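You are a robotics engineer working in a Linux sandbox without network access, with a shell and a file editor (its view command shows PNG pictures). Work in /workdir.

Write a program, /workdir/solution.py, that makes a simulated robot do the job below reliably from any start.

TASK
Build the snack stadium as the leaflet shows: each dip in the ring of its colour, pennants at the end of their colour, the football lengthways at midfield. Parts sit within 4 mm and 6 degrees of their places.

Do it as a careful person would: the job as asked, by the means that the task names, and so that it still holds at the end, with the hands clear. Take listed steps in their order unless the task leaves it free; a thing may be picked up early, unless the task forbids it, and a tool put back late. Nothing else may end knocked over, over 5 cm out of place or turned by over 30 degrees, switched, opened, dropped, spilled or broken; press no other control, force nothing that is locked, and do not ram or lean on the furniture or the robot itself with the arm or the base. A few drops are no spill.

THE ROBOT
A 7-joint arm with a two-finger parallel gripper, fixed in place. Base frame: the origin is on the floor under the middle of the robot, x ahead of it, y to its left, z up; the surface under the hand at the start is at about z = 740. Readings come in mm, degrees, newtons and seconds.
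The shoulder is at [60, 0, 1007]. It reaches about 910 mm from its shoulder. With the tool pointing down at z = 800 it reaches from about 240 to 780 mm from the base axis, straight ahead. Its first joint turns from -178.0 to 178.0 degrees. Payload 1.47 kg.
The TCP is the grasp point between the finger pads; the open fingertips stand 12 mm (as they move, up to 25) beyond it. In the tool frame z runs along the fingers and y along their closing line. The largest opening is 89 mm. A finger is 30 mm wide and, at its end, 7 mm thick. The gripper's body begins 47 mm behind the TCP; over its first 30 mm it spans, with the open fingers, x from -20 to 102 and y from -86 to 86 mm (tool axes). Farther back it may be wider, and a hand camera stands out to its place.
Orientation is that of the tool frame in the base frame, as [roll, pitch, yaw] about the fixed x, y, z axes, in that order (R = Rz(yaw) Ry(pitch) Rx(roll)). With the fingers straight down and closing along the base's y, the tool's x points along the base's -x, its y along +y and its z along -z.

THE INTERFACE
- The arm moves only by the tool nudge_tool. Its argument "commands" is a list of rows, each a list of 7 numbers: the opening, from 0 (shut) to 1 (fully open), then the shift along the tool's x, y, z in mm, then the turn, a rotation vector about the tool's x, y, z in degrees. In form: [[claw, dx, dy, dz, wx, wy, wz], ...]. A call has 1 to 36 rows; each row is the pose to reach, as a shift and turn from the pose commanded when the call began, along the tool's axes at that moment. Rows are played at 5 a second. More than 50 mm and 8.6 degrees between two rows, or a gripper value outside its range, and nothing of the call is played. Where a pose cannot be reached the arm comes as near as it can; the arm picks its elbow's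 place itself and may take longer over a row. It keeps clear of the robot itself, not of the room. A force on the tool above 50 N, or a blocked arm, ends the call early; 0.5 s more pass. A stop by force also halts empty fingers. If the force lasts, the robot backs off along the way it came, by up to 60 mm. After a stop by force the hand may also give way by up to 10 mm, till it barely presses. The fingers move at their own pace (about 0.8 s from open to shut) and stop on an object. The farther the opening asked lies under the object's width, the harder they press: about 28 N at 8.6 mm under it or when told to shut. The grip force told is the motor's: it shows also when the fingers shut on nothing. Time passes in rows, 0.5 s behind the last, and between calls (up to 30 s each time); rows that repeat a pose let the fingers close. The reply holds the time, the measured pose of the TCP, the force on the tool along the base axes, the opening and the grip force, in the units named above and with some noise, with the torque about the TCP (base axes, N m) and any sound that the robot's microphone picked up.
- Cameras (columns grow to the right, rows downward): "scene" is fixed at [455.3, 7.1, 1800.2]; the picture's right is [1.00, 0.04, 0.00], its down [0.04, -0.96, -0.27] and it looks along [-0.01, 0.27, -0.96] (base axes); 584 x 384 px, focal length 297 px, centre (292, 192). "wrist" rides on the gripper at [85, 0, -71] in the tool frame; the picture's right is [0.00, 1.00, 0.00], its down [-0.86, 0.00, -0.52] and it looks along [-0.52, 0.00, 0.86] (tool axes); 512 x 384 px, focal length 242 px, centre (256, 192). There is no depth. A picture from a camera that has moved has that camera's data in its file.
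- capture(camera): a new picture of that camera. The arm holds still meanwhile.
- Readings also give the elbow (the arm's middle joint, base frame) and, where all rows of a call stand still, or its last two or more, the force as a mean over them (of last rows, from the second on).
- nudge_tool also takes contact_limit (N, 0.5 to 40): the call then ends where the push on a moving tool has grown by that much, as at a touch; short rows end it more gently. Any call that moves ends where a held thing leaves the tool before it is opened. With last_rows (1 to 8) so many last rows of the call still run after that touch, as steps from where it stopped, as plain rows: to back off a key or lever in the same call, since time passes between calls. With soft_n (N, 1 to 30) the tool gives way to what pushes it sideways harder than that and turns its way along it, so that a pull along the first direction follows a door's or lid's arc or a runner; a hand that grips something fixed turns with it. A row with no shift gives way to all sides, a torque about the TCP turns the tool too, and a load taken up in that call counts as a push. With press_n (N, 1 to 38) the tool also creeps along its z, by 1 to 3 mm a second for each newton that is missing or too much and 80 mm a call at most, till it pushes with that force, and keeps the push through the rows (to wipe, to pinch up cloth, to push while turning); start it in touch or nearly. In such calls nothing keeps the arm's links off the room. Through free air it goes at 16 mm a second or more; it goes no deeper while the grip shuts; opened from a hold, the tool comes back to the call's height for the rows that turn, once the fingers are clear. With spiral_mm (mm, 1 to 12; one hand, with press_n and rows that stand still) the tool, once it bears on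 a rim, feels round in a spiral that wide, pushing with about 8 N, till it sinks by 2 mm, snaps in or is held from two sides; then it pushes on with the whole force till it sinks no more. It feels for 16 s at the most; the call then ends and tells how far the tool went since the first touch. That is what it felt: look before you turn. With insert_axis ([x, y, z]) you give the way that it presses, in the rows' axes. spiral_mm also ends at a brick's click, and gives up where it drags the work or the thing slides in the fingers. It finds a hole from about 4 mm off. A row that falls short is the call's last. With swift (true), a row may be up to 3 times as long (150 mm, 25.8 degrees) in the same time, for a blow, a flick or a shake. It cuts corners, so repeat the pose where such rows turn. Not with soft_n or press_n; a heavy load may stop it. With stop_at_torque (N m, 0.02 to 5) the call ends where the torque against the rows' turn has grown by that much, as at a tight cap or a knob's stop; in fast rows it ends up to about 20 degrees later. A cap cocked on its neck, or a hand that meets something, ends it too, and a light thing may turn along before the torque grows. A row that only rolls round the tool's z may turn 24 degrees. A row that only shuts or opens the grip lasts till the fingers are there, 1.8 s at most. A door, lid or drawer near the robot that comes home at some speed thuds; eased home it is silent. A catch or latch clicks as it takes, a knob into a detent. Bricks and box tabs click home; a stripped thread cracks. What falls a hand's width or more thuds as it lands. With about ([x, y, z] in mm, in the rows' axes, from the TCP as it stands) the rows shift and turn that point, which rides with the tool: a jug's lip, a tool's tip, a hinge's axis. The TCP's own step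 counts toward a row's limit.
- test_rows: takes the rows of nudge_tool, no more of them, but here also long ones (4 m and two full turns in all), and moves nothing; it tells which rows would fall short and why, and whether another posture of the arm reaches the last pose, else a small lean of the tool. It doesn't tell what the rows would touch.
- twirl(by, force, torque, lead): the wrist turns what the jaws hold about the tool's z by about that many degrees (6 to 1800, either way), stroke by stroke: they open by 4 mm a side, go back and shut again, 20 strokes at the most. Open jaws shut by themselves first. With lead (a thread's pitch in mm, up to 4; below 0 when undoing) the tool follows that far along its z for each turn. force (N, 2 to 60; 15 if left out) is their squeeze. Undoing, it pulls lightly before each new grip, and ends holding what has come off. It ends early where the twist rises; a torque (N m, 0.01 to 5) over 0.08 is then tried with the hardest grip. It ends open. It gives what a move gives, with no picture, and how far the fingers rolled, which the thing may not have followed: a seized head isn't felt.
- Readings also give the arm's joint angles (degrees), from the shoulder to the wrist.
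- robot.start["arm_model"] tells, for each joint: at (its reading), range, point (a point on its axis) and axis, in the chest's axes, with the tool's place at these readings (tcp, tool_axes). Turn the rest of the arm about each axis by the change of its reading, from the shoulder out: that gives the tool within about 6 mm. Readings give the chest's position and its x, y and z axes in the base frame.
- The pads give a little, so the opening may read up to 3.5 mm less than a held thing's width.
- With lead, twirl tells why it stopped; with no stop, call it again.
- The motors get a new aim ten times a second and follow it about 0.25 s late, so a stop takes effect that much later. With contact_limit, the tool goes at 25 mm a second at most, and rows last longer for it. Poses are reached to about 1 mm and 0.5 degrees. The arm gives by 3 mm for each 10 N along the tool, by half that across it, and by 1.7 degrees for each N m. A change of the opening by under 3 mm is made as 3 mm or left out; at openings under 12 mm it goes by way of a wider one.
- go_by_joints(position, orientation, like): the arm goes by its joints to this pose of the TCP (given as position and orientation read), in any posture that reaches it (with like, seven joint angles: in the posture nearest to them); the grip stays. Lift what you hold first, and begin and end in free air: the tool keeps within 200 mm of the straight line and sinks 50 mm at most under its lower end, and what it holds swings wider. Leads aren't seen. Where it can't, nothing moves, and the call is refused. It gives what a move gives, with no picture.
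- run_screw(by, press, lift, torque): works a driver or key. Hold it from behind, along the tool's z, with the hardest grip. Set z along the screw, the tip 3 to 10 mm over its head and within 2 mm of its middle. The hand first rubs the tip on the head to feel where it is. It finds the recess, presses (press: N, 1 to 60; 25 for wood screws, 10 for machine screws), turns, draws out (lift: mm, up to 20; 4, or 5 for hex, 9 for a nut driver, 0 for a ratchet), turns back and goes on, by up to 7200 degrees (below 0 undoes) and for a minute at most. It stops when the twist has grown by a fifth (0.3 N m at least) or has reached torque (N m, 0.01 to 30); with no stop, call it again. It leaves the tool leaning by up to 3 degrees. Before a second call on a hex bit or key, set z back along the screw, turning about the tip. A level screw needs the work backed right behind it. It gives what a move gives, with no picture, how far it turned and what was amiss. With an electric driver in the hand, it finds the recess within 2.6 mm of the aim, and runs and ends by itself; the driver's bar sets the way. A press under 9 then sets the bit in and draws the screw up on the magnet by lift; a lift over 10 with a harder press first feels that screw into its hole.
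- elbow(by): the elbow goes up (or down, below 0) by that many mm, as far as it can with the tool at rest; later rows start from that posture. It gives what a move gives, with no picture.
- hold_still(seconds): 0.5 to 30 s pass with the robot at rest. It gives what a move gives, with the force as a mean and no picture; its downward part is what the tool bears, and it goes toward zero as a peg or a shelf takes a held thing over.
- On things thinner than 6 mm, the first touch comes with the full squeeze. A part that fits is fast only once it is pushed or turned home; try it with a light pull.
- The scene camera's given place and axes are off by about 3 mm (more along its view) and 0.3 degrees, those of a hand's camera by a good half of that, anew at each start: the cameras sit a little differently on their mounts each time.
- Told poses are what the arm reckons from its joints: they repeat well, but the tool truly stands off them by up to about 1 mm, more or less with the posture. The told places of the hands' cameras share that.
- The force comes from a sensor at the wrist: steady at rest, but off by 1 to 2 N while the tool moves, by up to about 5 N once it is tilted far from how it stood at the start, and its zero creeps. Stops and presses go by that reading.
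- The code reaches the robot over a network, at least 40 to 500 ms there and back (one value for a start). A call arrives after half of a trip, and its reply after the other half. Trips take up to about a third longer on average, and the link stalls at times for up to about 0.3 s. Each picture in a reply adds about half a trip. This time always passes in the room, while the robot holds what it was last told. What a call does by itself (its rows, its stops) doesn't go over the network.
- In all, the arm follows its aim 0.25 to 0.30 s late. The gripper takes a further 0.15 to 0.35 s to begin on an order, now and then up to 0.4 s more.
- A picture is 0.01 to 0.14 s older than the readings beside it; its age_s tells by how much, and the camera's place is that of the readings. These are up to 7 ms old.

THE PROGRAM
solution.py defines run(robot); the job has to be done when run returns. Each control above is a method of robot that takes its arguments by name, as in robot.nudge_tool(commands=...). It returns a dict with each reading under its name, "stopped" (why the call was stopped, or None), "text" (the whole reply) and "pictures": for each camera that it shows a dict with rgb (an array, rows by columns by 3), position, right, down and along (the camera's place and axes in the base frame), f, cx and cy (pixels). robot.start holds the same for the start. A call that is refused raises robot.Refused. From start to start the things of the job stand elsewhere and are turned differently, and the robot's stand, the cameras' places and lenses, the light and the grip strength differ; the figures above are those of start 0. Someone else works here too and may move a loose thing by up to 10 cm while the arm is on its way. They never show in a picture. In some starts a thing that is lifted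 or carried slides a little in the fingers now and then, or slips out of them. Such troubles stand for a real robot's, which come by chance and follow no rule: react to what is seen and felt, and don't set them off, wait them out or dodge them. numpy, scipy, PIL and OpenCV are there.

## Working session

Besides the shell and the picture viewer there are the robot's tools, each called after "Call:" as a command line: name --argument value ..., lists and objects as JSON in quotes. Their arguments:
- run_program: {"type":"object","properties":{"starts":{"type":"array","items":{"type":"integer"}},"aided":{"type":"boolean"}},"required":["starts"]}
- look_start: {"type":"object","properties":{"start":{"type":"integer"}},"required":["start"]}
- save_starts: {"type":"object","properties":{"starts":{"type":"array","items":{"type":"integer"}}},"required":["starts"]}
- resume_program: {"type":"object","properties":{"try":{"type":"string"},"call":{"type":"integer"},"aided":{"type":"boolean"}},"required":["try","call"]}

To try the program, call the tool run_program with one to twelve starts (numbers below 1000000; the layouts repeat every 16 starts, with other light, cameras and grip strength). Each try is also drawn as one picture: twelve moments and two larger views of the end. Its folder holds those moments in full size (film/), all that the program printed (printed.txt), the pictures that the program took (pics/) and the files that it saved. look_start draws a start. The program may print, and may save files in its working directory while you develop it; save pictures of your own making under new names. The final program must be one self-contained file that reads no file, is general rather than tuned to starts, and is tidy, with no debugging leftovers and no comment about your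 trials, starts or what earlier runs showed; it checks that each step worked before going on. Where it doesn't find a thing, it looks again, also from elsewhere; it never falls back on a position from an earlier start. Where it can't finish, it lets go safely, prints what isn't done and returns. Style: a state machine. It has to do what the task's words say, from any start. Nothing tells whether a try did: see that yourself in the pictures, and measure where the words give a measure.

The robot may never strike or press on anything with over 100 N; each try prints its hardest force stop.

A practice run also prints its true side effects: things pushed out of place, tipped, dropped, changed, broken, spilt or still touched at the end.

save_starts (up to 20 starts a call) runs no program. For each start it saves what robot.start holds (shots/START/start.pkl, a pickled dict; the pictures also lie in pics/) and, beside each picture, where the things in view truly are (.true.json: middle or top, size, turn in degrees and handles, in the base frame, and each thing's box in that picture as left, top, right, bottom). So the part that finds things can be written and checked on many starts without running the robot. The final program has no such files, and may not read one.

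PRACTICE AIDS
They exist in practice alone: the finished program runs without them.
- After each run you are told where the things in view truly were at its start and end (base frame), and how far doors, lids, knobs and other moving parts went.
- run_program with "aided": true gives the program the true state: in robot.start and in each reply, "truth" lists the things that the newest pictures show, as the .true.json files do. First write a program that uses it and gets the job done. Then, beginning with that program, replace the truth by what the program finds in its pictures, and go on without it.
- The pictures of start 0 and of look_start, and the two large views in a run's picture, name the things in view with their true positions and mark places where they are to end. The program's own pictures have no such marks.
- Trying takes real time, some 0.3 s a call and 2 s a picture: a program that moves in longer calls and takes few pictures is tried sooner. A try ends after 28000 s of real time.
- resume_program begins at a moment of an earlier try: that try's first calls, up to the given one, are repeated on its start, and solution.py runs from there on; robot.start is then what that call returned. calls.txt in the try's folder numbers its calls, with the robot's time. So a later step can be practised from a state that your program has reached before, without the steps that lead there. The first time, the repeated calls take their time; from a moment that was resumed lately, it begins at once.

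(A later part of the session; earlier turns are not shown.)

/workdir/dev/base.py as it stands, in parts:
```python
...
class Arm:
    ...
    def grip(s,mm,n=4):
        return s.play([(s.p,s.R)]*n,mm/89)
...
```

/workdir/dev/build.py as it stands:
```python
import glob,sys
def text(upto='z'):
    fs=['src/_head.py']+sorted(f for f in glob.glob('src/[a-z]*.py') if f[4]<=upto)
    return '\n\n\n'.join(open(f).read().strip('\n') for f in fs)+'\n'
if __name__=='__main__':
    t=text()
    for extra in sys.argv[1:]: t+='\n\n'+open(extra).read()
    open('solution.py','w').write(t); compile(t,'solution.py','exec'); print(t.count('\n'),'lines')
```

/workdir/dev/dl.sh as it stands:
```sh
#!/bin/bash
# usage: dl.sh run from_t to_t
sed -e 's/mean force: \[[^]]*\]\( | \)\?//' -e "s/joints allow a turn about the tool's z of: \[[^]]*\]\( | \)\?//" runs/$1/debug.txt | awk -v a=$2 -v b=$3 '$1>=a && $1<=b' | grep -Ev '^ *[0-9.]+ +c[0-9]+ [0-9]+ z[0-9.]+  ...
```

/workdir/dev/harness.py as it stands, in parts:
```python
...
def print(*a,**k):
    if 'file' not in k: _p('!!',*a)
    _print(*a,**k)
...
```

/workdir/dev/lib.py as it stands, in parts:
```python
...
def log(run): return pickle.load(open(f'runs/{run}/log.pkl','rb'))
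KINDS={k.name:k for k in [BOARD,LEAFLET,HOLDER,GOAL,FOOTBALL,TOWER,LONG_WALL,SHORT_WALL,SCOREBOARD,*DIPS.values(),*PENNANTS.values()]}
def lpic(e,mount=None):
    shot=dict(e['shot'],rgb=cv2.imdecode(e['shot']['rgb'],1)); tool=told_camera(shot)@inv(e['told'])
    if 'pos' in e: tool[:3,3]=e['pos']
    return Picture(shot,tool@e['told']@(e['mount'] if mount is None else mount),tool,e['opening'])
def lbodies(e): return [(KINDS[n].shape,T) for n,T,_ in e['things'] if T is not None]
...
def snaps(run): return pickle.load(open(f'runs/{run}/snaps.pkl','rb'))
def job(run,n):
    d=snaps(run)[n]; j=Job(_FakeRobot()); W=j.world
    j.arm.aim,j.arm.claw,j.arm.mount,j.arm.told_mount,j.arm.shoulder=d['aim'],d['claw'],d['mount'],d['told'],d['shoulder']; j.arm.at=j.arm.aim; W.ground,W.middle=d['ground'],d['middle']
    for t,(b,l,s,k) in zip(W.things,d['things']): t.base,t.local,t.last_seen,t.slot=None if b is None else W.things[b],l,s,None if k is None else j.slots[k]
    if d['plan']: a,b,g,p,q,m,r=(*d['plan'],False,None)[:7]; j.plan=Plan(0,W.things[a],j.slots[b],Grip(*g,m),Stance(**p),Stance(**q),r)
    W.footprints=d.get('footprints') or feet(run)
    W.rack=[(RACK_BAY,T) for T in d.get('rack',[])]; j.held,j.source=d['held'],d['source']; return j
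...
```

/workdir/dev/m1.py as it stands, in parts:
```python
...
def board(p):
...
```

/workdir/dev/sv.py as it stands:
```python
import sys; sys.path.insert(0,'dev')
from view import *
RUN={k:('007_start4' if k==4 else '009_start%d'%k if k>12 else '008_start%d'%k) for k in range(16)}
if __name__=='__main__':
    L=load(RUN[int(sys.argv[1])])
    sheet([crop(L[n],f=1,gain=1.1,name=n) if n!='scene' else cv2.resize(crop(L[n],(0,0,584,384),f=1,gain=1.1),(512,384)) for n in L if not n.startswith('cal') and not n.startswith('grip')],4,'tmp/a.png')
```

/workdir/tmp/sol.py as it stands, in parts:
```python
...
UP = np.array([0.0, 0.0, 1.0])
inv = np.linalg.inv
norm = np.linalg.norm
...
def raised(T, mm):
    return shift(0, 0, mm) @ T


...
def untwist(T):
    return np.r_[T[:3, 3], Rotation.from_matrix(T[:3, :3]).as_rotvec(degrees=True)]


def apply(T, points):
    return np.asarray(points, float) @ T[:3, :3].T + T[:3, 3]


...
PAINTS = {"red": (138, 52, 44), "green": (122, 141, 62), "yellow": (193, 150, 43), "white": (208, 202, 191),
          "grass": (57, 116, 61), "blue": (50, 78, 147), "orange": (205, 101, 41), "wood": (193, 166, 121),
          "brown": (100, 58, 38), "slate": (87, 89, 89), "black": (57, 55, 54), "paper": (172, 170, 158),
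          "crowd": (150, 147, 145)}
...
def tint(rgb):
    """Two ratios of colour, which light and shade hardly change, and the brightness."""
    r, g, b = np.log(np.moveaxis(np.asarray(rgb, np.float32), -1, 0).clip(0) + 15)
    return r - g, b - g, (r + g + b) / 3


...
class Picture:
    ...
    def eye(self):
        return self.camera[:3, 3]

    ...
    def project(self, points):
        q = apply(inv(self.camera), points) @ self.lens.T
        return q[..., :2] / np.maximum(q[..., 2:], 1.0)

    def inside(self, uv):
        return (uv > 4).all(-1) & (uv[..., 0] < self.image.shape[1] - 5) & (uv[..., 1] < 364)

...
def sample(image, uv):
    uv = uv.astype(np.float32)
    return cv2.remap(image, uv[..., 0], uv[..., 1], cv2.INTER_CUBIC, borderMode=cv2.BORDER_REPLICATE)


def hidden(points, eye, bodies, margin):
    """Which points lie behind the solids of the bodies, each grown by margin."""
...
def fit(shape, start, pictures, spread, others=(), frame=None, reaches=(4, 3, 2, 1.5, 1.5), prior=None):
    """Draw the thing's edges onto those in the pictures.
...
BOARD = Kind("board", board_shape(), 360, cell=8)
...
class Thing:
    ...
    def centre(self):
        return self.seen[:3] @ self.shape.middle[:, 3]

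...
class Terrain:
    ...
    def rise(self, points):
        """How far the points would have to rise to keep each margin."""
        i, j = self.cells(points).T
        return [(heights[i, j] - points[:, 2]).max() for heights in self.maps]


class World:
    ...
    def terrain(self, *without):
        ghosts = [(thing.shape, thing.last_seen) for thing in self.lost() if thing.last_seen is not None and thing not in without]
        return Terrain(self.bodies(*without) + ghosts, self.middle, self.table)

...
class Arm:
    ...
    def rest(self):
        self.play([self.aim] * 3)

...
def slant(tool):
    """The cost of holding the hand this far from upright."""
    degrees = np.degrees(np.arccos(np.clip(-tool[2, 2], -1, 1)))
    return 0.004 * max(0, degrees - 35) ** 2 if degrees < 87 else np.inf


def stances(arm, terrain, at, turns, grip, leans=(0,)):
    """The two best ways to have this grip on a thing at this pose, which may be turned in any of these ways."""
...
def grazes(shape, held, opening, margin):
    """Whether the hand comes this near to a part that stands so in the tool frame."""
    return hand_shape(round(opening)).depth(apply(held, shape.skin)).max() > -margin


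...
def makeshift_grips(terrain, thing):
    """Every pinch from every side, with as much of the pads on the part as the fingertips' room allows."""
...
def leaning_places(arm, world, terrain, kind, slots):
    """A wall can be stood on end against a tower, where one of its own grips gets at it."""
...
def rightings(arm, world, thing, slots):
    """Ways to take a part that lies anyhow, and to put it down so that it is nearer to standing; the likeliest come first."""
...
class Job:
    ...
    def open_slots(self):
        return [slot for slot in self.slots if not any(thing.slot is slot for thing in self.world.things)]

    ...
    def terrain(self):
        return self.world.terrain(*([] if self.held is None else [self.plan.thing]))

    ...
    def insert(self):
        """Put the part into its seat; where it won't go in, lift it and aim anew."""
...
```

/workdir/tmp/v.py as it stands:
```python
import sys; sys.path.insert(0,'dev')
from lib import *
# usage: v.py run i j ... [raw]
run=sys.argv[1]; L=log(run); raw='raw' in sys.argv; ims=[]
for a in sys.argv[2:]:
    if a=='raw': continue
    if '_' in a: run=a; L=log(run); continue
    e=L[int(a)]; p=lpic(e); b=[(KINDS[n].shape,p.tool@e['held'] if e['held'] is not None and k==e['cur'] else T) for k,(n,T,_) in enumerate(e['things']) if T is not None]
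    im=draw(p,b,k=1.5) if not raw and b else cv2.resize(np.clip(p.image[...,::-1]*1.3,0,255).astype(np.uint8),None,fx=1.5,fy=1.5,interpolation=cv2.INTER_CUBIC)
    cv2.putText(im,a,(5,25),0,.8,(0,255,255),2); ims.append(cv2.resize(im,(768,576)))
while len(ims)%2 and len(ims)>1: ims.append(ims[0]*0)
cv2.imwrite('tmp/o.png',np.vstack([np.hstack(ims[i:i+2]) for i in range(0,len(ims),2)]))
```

```bash
cd /workdir && sh dev/dl.sh 030_start9 975 1300 | grep -v ' pic ' | cut -c1-250
```

```text
 978.9      fit short wall s0.91 p0.57 n119 [-0.05  0.26 -0.03 -0.    0.01 -0.07]
 978.9 GRASP call 407
 982.0    c408 4  z809.3 F[-0.5, 0.2, 0.0] M[0.01, -0.07, 0.0] w6.1 g27 
 984.2    c409 5 co5 z839.5 F[-0.3, 0.2, -0.6] M[0.01, -0.07, 0.0] w6.1 g28 
 984.2 CARRY call 409
 986.7    c410 36  z848.1 F[-0.7, 0.4, 0.2] M[-0.02, -0.11, -0.01] w0.0 g22 stopped in row 8: the held thing left the tool; the commanded pose is now the measured one
 986.7 !! Interrupted in CARRY: stopped in row 8: the held thing left the tool; the commanded pose is now the measured one
 986.7 RECOVER call 410
 993.1 CHOOSE call 413
 993.1 SEARCH call 413
1024.8      fit short wall s0.33 p0.10 n1135 [ 4.8  -4.43 -1.43 -0.2   0.01  0.21]
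1024.8      fit short wall s0.16 p0.07 n1476 [ 1.12  1.9   0.17 -0.01 -0.02  0.18]
1024.8      fit short wall s0.15 p0.11 n1413 [ 1.09  1.49 -0.2  -0.   -0.02 -1.07]
1024.8      fit short wall s0.31 p0.07 n1452 [ 0.15  0.51  0.16  0.02 -0.02  0.4 ]
1024.8      fit short wall s0.18 p0.05 n1037 [-3.65  0.98 -0.01 -0.01  0.01  0.31]
1024.8      hunt short wall 70 pics 5 [427.3 407.6 766. ] u[-0.13 -0.99  0.03] marks [ 2.01 -2.36] cpu 6 [([427.0, 407.0, 767.0], 90)]
1024.8    lost [] cpu 8.2
1024.8 CHOOSE call 429
1024.8 EXAMINE call 429
1062.5      hunt short wall 25 pics 5 [427.3 407.8 765.4] u[-0.13 -0.99  0.04] marks [ 2.22 -2.62] cpu 4 [([427.0, 407.0, 767.0], 90)]
1062.5 CHOOSE call 445
1062.5    the short wall at (150, 0) on the board cost 36.2 grip 4.0 pick 0.2 place 0.0 open 78/78 at [ -1.57 -24.27  29.  ] w 58 REST [ 356. -312.  743.] u[-0.87 -0.5   0.  ] back 0 0 pick [ 48. 551. 790. -55.  -2. -30.] place [-
1062.5 APPROACH call 446
1085.8 GRASP call 454
1088.7    c455 4  z789.5 F[-0.3, 0.6, 0.5] M[-0.03, -0.09, -0.01] w57.9 g28 
1091.0    c456 5 co5 z819.2 F[-0.7, 0.3, -0.5] M[0.0, -0.1, 0.01] w57.9 g28 
1091.0 CARRY call 456
1105.3 SET_DOWN call 458
1105.3      held s0.91 n143 [ 0.04  0.02  0.02  0.08 -0.01 -0.26] SLID [ 0.11 -0.08  0.07 -0.16 -0.3  -0.04]
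1107.7    c460 4 co4 [ -0.56 -34.67  -0.32  -0.19  -0.3   -0.04] F[0.65 0.4  0.32] M[-0.06 -0.05  0.06] w57.9 g28 
1107.7      held s0.93 n143 [ 0.02  0.01  0.07  0.01  0.04 -0.01] SLID [-0.04  0.01  0.02 -0.09 -0.01  0.07]
1110.8    c462 7 co4 [ 0.01 -9.36 -0.66 -0.28 -0.31  0.03] F[0.55 0.2  0.15] M[-0.03 -0.03  0.02] w57.9 g28 
1113.1    c463 8 co2.5 [-0.59  0.34 -0.09 -0.28 -0.31  0.03] F[ 0.93 -1.1   0.62] M[-0.02 -0.04  0.  ] w57.9 g28 stopped in row 7: TOUCH
1115.5    c464 4  z766.7 F[-0.4, 0.2, 0.3] M[0.03, -0.04, 0.04] w78.1 g0 
1118.1    c465 8  z797.6 F[-0.4, 0.2, 0.1] M[0.02, -0.04, 0.04] w78.1 g0 
1118.1 CHOOSE call 465
1118.1 EXAMINE call 465
1152.6      hunt short wall 25 pics 5 [ 330.5 -326.   744. ] u[-0.86 -0.5   0.04] marks [ 1.71 -2.07] cpu 4 [([330.0, -326.0, 743.0], 90)]
1152.6 CHOOSE call 481
1152.6    the short wall at (150, 0) on the board cost 36.0 grip 4.0 pick 0.0 place 0.0 open 78/78 at [ 7.8  23.04 29.  ] w 58 REST [ 356. -312.  743.] u[-0.87 -0.5   0.  ] back 0 0 pick [-50. 432. 767.  -9.  -2. -15.] place [-51.
1152.6 APPROACH call 482
1179.2 GRASP call 490
1182.1    c491 4  z766.5 F[-0.4, 0.5, 0.7] M[-0.06, -0.03, 0.03] w57.9 g28 
1184.3    c492 5 co5 z796.5 F[-0.5, 0.7, -0.5] M[-0.06, -0.09, 0.02] w57.9 g27 
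1184.3 CARRY call 492
1186.6 SET_DOWN call 493
1186.6      held s0.91 n157 [-0.03 -0.05  2.06  0.03 -0.13 -0.32] SLID [ 0.35 -2.02  0.03 -0.06  0.37 -0.32]
1188.9    c495 4 co4 [-0.02 34.76  0.19 -0.13 -0.25 -0.01] F[-0.72 -0.2   0.05] M[0.03 0.02 0.07] w57.9 g28 
1188.9      held s0.91 n157 [-0.02  0.    0.08 -0.    0.02 -0.01] SLID [-0.   -0.14 -0.   -0.07  0.01  0.03]
1192.2    c497 7 co4 [ 0.02  9.57  0.05 -0.1  -0.22  0.02] F[-0.63 -0.6   0.1 ] M[0.04 0.03 0.08] w57.9 g27 
1194.5    c498 8 co2.5 [ 0.62 -0.68  0.58 -0.2  -0.14  0.02] F[-0.61  0.3   0.46] M[0.02 0.02 0.08] w57.9 g28 stopped in row 7: TOUCH
1196.8    c499 4  z767.4 F[-0.4, 0.2, 0.0] M[0.01, -0.07, 0.03] w78.1 g0 
1199.1    c500 7  z795.2 F[-0.4, 0.5, -0.2] M[-0.04, -0.07, 0.03] w78.1 g0 
1199.1 CHOOSE call 500
1199.1 EXAMINE call 500
1233.0      hunt short wall 25 pics 5 [ 329.6 -326.4  743.3] u[-0.87 -0.49 -0.01] marks [ 1.8  -2.16] cpu 3 [([330.0, -326.0, 743.0], 90)]
1233.0 CHOOSE call 516
1233.0    the short wall at (150, 0) on the board cost 35.7 grip 3.7 pick 0.0 place 0.0 open 78/78 at [ 7.8  23.04 29.  ] w 58 REST [ 356. -312.  743.] u[-0.87 -0.5   0.  ] back 0 0 pick [-51. 431. 766. -10.   0. -15.] place [-51.
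1233.0 APPROACH call 517
1258.2 GRASP call 525
1261.2    c526 4  z766.4 F[-0.5, 0.3, 0.1] M[-0.03, -0.08, 0.0] w57.9 g28 
1263.5    c527 5 co5 z796.4 F[-0.5, 0.4, -0.6] M[-0.01, -0.08, 0.02] w57.9 g28 
1263.5 CARRY call 527
1265.7 SET_DOWN call 528
1265.7      held s0.92 n150 [ 0.09  0.25  1.85 -0.01 -0.19 -0.01] SLID [ 0.54 -1.94  0.23 -0.32  0.02 -0.28]
1268.0    c530 4 co4 [-0.35 35.41  0.25  0.1   0.12 -0.18] F[-0.5  -0.5   0.06] M[ 0.03 -0.    0.05] w57.9 g28 
1268.0      held s0.90 n156 [ 0.    0.01  0.06 -0.    0.02  0.  ] SLID [ 0.03 -0.07  0.   -0.01 -0.    0.02]
1271.1    c532 7 co4 [-0.31 10.74 -0.06  0.1   0.22 -0.16] F[-0.34 -0.5   0.38] M[0.06 0.02 0.02] w57.9 g28 
1273.0    c533 8 co2.5 [-0.54  5.   -0.4  -0.    0.19 -0.16] F[-0.63  0.6   0.1 ] M[0.03 0.02 0.02] w46.1 g0 stopped in row 4: the held thing left the tool; the commanded pose is now the measured one
1273.0 !! Interrupted in SET_DOWN: stopped in row 4: the held thing left the tool; the commanded pose is now the measured one
1273.0 RECOVER call 533
1281.0 CHOOSE call 536
1281.0 SEARCH call 536
```

```bash
cd /workdir && cat > tmp/r3.py <<'E'
import sys; sys.path.insert(0,'dev')
from lib import *
from collections import Counter
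j=job(sys.argv[1],int(sys.argv[2])); W=j.world; arm=j.arm
t=next(t for t in W.things if t.at is not None and t.kind.grips and t.tumbled); kind=t.kind
slots=[s for s in j.open_slots() if s.kind is kind]; ter=W.terrain(t)
print(t.centre,untwist(W.board.at),[(o.kind.name,o.centre.round()) for o in W.things if o.slot is None and o.at is not None])
for regrips,places in leaning_places(arm,W,ter,kind,slots):
    print(len(places))
    for c,at,_ in places:
        r=ter.rise(apply(raised(at,2),kind.shape.skin))[0]; cnt=Counter()
        for turned,g in makeshift_grips(ter,t):
            tool=at@g.tool
            if slant(tool)==np.inf: cnt['slant']+=1; continue
            if not stances(arm,ter,t.at,[turned],g): cnt['pick']+=1; continue
            if grazes(kind.shape,inv(g.tool),g.width+4,.5): cnt['graze']+=1; continue
            cnt['ok' if stances(arm,ter,at,[np.eye(4)],g) else 'place']+=1
        print('  %.1f'%c,(inv(W.board.at)@at)[:2,3].round(),'rise %.1f'%r,dict(cnt))
t0=time.time()
for p in islice(rightings(arm,W,t,slots),12): print('%.1f'%p.cost,p.rest[:3,3].round(),p.rest[:3,0],p.grip.tool[:3,3],round(p.grip.width))
print(time.time()-t0)
E
python tmp/r3.py 030_start9 481; python tmp/v.py 030_start9 121 123 134 136 raw
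```

```text
[ 330.54 -326.01  743.97] [405.11  20.58 740.     0.01  -0.   -89.47] [('board', array([405.,  21., 761.])), ('leaflet', array([691., -35., 870.])), ('pennant holder', array([ 473., -301.,  754.])), ('short wall', array([ 331., -326.,  744.])), ('scoreboard', array([ 598., -136.,  767.])), ('blue pennant', array([ 467., -321.,  791.])), ('orange pennant', array([ 454., -362.,  791.])), ('orange pennant', array([ 480., -281.,  791.])), ('blue pennant', array([ 493., -241.,  791.]))]
0
0
0
0
36.0 [ 356. -312.  743.] [ 0.5  -0.87 -0.  ] [ 0.01 20.23 29.  ] 58
36.1 [ 359. -326.  743.] [ 0. -1.  0.] [ 0.01 20.23 29.  ] 58
36.3 [ 356. -341.  743.] [-0.5  -0.87  0.  ] [ 0.01 20.23 29.  ] 58
36.0 [ 356. -312.  743.] [ 0.5  -0.87 -0.  ] [ 7.8  23.04 29.  ] 58
36.1 [ 359. -326.  743.] [ 0. -1.  0.] [ 7.8  23.04 29.  ] 58
36.3 [ 356. -341.  743.] [-0.5  -0.87  0.  ] [ 7.8  23.04 29.  ] 58
36.0 [ 356. -312.  743.] [ 0.5  -0.87 -0.  ] [ 1.57 24.27 29.  ] 58
36.1 [ 359. -326.  743.] [ 0. -1.  0.] [ 1.57 24.27 29.  ] 58
36.3 [ 356. -341.  743.] [-0.5  -0.87  0.  ] [ 1.57 24.27 29.  ] 58
36.0 [ 356. -312.  743.] [ 0.5  -0.87 -0.  ] [-1.57 24.27 29.  ] 58
36.2 [ 359. -326.  743.] [ 0. -1.  0.] [-1.57 24.27 29.  ] 58
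36.3 [ 356. -341.  743.] [-0.5  -0.87  0.  ] [-1.57 24.27 29.  ] 58
1.2891080379486084
```

View /workdir/tmp/o.png

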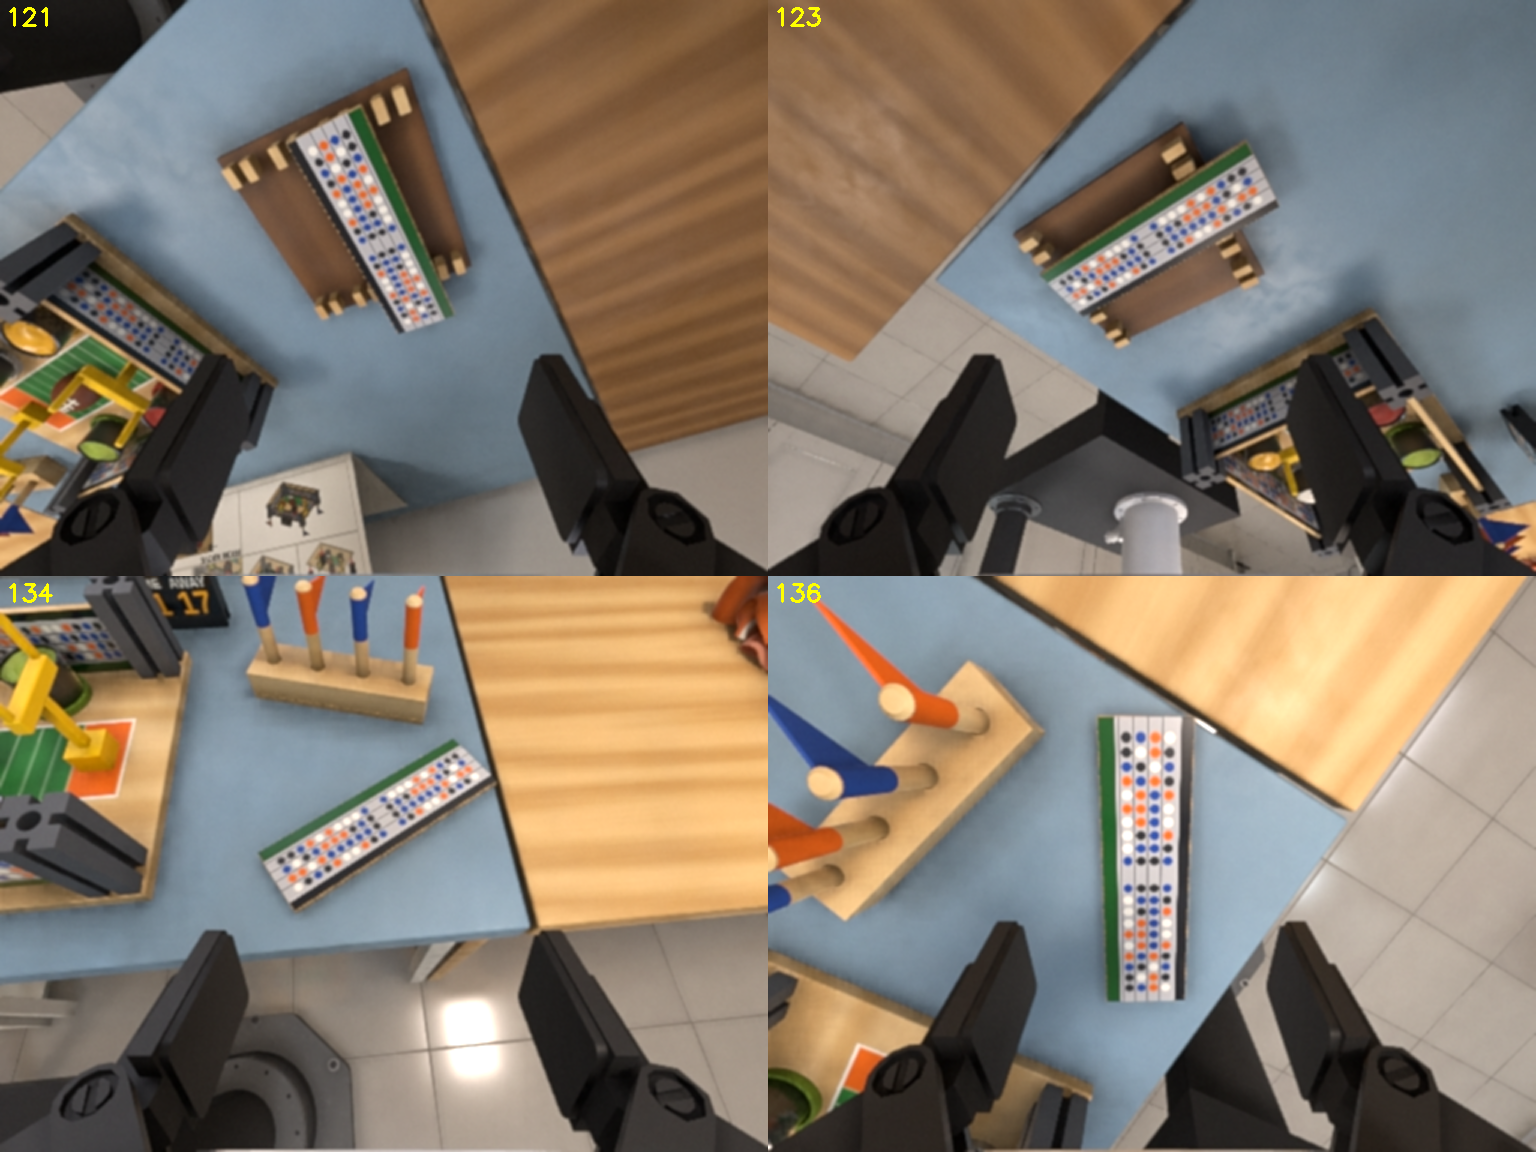

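```bash
cd /workdir && grep -E 'mount|   final' runs/030_start13/debug.txt | cut -c1-120 | paste - - - ; cat > tmp/b1.py <<'E'
import sys; sys.path.insert(0,'dev')
from lib import *
for run in sys.argv[1:]:
    L=log(run); G=list(snaps(run).values())[-1]['ground']; print(run,[ (e['state'][0],round((inv(G)@e['things'][0][1])[2,3],1)) for e in L if e['state'] in('verify','inspect')][:30])
    for e in L[11:16]+[e for e in L if e['state']=='inspect'][:4]:
        p=lpic(e,L[-1]['mount']); B=e['things'][0][1]; f=fit(BOARD.shape,B,[p],(3,3,3,.3,.3,1),lbodies(e)[1:]); tr=[q for q in e['truth'] if 'field' in q['name']]
        print('   ',e['state'],untwist(inv(G)@f.at),'s%.2f n%d'%(f.support,f.count),f.at[:3,3],tr[0]['centre'] if tr else '')
E
python tmp/b1.py 030_start13 030_start11 | sed 's/np.float64//g'
```

```text
  75.3    mount [-0.07  0.89  3.25 -0.19 -0.21 -0.01] table 740.3441841140785	1340.3    final long wall [1.  0.2]	1340.3    final long wall [1.7 0.1]
1340.3    final short wall [1.4 0.2]	1340.3    final short wall [2.5 0.2]	1340.3    final goal post [1.7 0.5]
1340.3    final goal post [1.5 0.5]	1340.3    final scoreboard [1.4 0.2]	1340.3    final blue pennant [1.4 0.4]
1340.3    final orange pennant [2.1 0.3]	1340.3    final orange pennant [1.  0.4]	1340.3    final blue pennant [2.  0.9]
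1340.3    final tower [2.  0.4]	1340.3    final tower [1.5 0.5]	1340.3    final tower [2. 1.]
1340.3    final tower [2.  0.6]	1340.3    final football [1.2 0.1]	1340.3    final red dip [1.1 0. ]
1340.3    final green dip [1.7 0. ]	1340.3    final yellow dip [0.9 0. ]	1340.3    final white dip [1.1 0.1]
030_start13 [('v', (0.2)), ('v', (-0.1)), ('v', (-0.1)), ('v', (0.0)), ('v', (-0.1)), ('v', (-0.1)), ('v', (-0.2)), ('v', (0.3)), ('v', (0.1)), ('v', (-0.2)), ('v', (-0.2)), ('v', (-0.6)), ('v', (0.4)), ('v', (0.3)), ('v', (0.4)), ('v', (0.0)), ('v', (-0.3)), ('v', (-0.1)), ('v', (-0.2)), ('v', (-0.1)), ('i', (0.4)), ('i', (0.4)), ('i', (0.4)), ('i', (0.4))]
    calibrate [ 0.09  0.13 -0.25 -0.03  0.01 -0.04] s0.91 n554 [348.93 329.55 740.1 ] [349.0, 329.0, 761.0]
    calibrate [ 0.08 -0.21  0.03 -0.   -0.03 -0.  ] s0.94 n544 [348.68 329.33 740.38] [349.0, 329.0, 761.0]
    calibrate [-0.17  0.23  0.11 -0.03  0.03  0.  ] s0.94 n560 [348.82 329.8  740.46] [349.0, 329.0, 761.0]
    calibrate [0.04 0.   0.11 0.02 0.01 0.02] s0.94 n548 [348.8  329.5  740.45] [349.0, 329.0, 761.0]
    calibrate [-0.06 -0.11 -0.01 -0.   -0.03  0.01] s0.95 n454 [348.65 329.49 740.34] [349.0, 329.0, 761.0]
    inspect [-0.4   0.19 -2.95 -0.   -0.    0.02] s1.00 n144 [348.63 329.95 737.39] [349.0, 329.0, 761.0]
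    inspect [ 0.57 -0.17 -3.4   0.02 -0.    0.  ] s0.92 n146 [349.06 329.   736.94] [349.0, 329.0, 761.0]
    inspect [ 0.82 -0.02 -3.23 -0.    0.03  0.  ] s1.00 n145 [349.34 328.93 737.11] [349.0, 329.0, 761.0]
    inspect [ 0.85  0.09 -3.14 -0.01  0.04  0.01] s1.00 n144 [349.44 328.98 737.21] [349.0, 329.0, 761.0]
030_start11 [('v', (0.3)), ('v', (0.3)), ('v', (0.1)), ('v', (0.1)), ('v', (0.3)), ('v', (-0.2)), ('v', (0.3)), ('v', (0.6)), ('v', (0.1)), ('v', (0.2)), ('v', (-0.3)), ('v', (-0.0)), ('v', (0.2)), ('v', (0.1)), ('v', (0.8)), ('v', (0.1)), ('v', (-0.2)), ('v', (-0.1)), ('v', (-0.1)), ('v', (0.0)), ('i', (0.2)), ('i', (0.2)), ('i', (0.2)), ('i', (0.2))]
    calibrate [-0.1  -0.09 -0.09 -0.04 -0.02 -0.01] s0.95 n563 [404.09 335.8  740.29] [404.0, 336.0, 761.0]
    calibrate [ 0.17  0.01  0.19  0.01  0.01 -0.02] s0.98 n544 [404.35 335.7  740.57] [404.0, 336.0, 761.0]
    calibrate [-0.21  0.03  0.05  0.    0.01  0.01] s0.97 n563 [404.08 335.97 740.43] [404.0, 336.0, 761.0]
    calibrate [ 0.24  0.12 -0.03  0.02 -0.01  0.02] s0.97 n541 [404.47 335.73 740.35] [404.0, 336.0, 761.0]
    calibrate [-0.05 -0.06 -0.11 -0.04  0.04  0.  ] s0.96 n458 [404.14 335.79 740.27] [404.0, 336.0, 761.0]
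    inspect [-0.27 -0.09 -1.03  0.   -0.03 -0.13] s1.00 n142 [403.95 335.91 739.35] [404.0, 336.0, 761.0]
    inspect [-0.42 -0.35 -1.24  0.01 -0.01 -0.11] s1.00 n141 [403.68 335.82 739.13] [404.0, 336.0, 761.0]
    inspect [ 0.29 -0.54 -1.41  0.01 -0.   -0.09] s1.00 n146 [404.09 335.21 738.97] [404.0, 336.0, 761.0]
    inspect [ 0.27 -0.28 -0.99  0.    0.   -0.11] s1.00 n143 [404.24 335.42 739.39] [404.0, 336.0, 761.0]
```

```bash
cd /workdir && cat > tmp/t2.py <<'E'
import sys,glob; sys.path.insert(0,'dev')
from lib import *
acc={}
for run in ['021_start4','026_start5','026_start6','026_start8','026_start10','030_start7','030_start9','030_start11','030_start12','030_start13','030_start14','015_start0','015_start1','015_start2','015_start3']:
    try: L=log(run); lpic(L[20])
    except Exception as x: print(run,x); continue
    a={}
    for e in L[16:170:2]:
        if e['state'] not in ('verify','approach'): continue
        p=lpic(e); B=lbodies(e)
        for (n,T,_) in e['things']:
            if T is None or n=='leaflet': continue
            sh=KINDS[n].shape; oth=[b for b in B if b[1] is not T]
            if norm(T[:3,3]-p.eye)>350: continue
            for paint,spots,w in sh.spots[:2]:
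                if w<0: continue
                pts=apply(T,spots); uv=p.project(pts); ok=p.inside(uv)&~hidden(pts+UP,p.eye,oth+p.fingers,.5)
                if ok.mean()>.7: a.setdefault((n,paint),[]).append(np.median(np.array(tint(sample(p.image,uv[None,ok])[0])),1)-tint(PAINTS[paint]))
    for k,v in a.items(): acc.setdefault(k,[]).append(np.median(v,0))
for k,v in acc.items(): print('  %-30s'%str(k),len(v),'med',np.median(v,0),'min',np.min(v,0),'max',np.max(v,0))
E
python tmp/t2.py
```

```text
  ('red dip', 'red')             15 med [-0.05 -0.   -0.18] min [-0.14 -0.04 -0.45] max [0.03 0.02 0.14]
  ('yellow dip', 'yellow')       15 med [ 0.03  0.12 -0.05] min [-0.02 -0.15 -0.38] max [0.06 0.21 0.15]
  ('white dip', 'white')         15 med [ 0.01 -0.01 -0.12] min [-0.03 -0.03 -0.31] max [0.03 0.04 0.21]
  ('green dip', 'green')         15 med [ 0.03 -0.02 -0.05] min [-0.01 -0.08 -0.26] max [ 0.05 -0.    0.25]
  ('scoreboard', 'black')        13 med [-0.02  0.01 -0.15] min [-0.05 -0.02 -0.38] max [0.02 0.04 0.13]
  ('blue pennant', 'wood')       12 med [ 0.01 -0.   -0.13] min [-0.03 -0.04 -0.39] max [0.05 0.02 0.06]
  ('football', 'brown')          13 med [-0.01  0.06 -0.15] min [-0.07  0.02 -0.4 ] max [0.01 0.1  0.12]
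  ('goal post', 'yellow')        14 med [-0.02 -0.05 -0.15] min [-0.08 -0.61 -0.39] max [0.   0.08 0.07]
  ('blue pennant', 'blue')       12 med [ 0.12 -0.05 -0.52] min [ 0.04 -0.09 -0.91] max [ 0.15 -0.02 -0.16]
  ('orange pennant', 'wood')     12 med [-0.01  0.03 -0.08] min [-0.05 -0.03 -0.28] max [0.04 0.07 0.15]
  ('orange pennant', 'orange')   12 med [ 0.03  0.07 -0.6 ] min [-0.02  0.   -0.92] max [ 0.11  0.16 -0.22]
  ('long wall', 'wood')          12 med [ 0.02 -0.01 -0.12] min [-0.03 -0.04 -0.3 ] max [0.05 0.04 0.2 ]
  ('short wall', 'wood')         12 med [ 0.03 -0.02 -0.15] min [-0.03 -0.06 -0.39] max [0.05 0.18 0.1 ]
  ('tower', 'slate')             13 med [ 0.02  0.02 -0.17] min [-0.02 -0.01 -0.36] max [0.04 0.06 0.09]
  ('pennant holder', 'wood')     11 med [ 0.03 -0.02 -0.25] min [-0.01 -0.07 -0.52] max [0.08 0.03 0.02]
  ('board', 'green')             2 med [-0.07 -0.05 -0.21] min [-0.09 -0.06 -0.33] max [-0.04 -0.04 -0.1 ]
```

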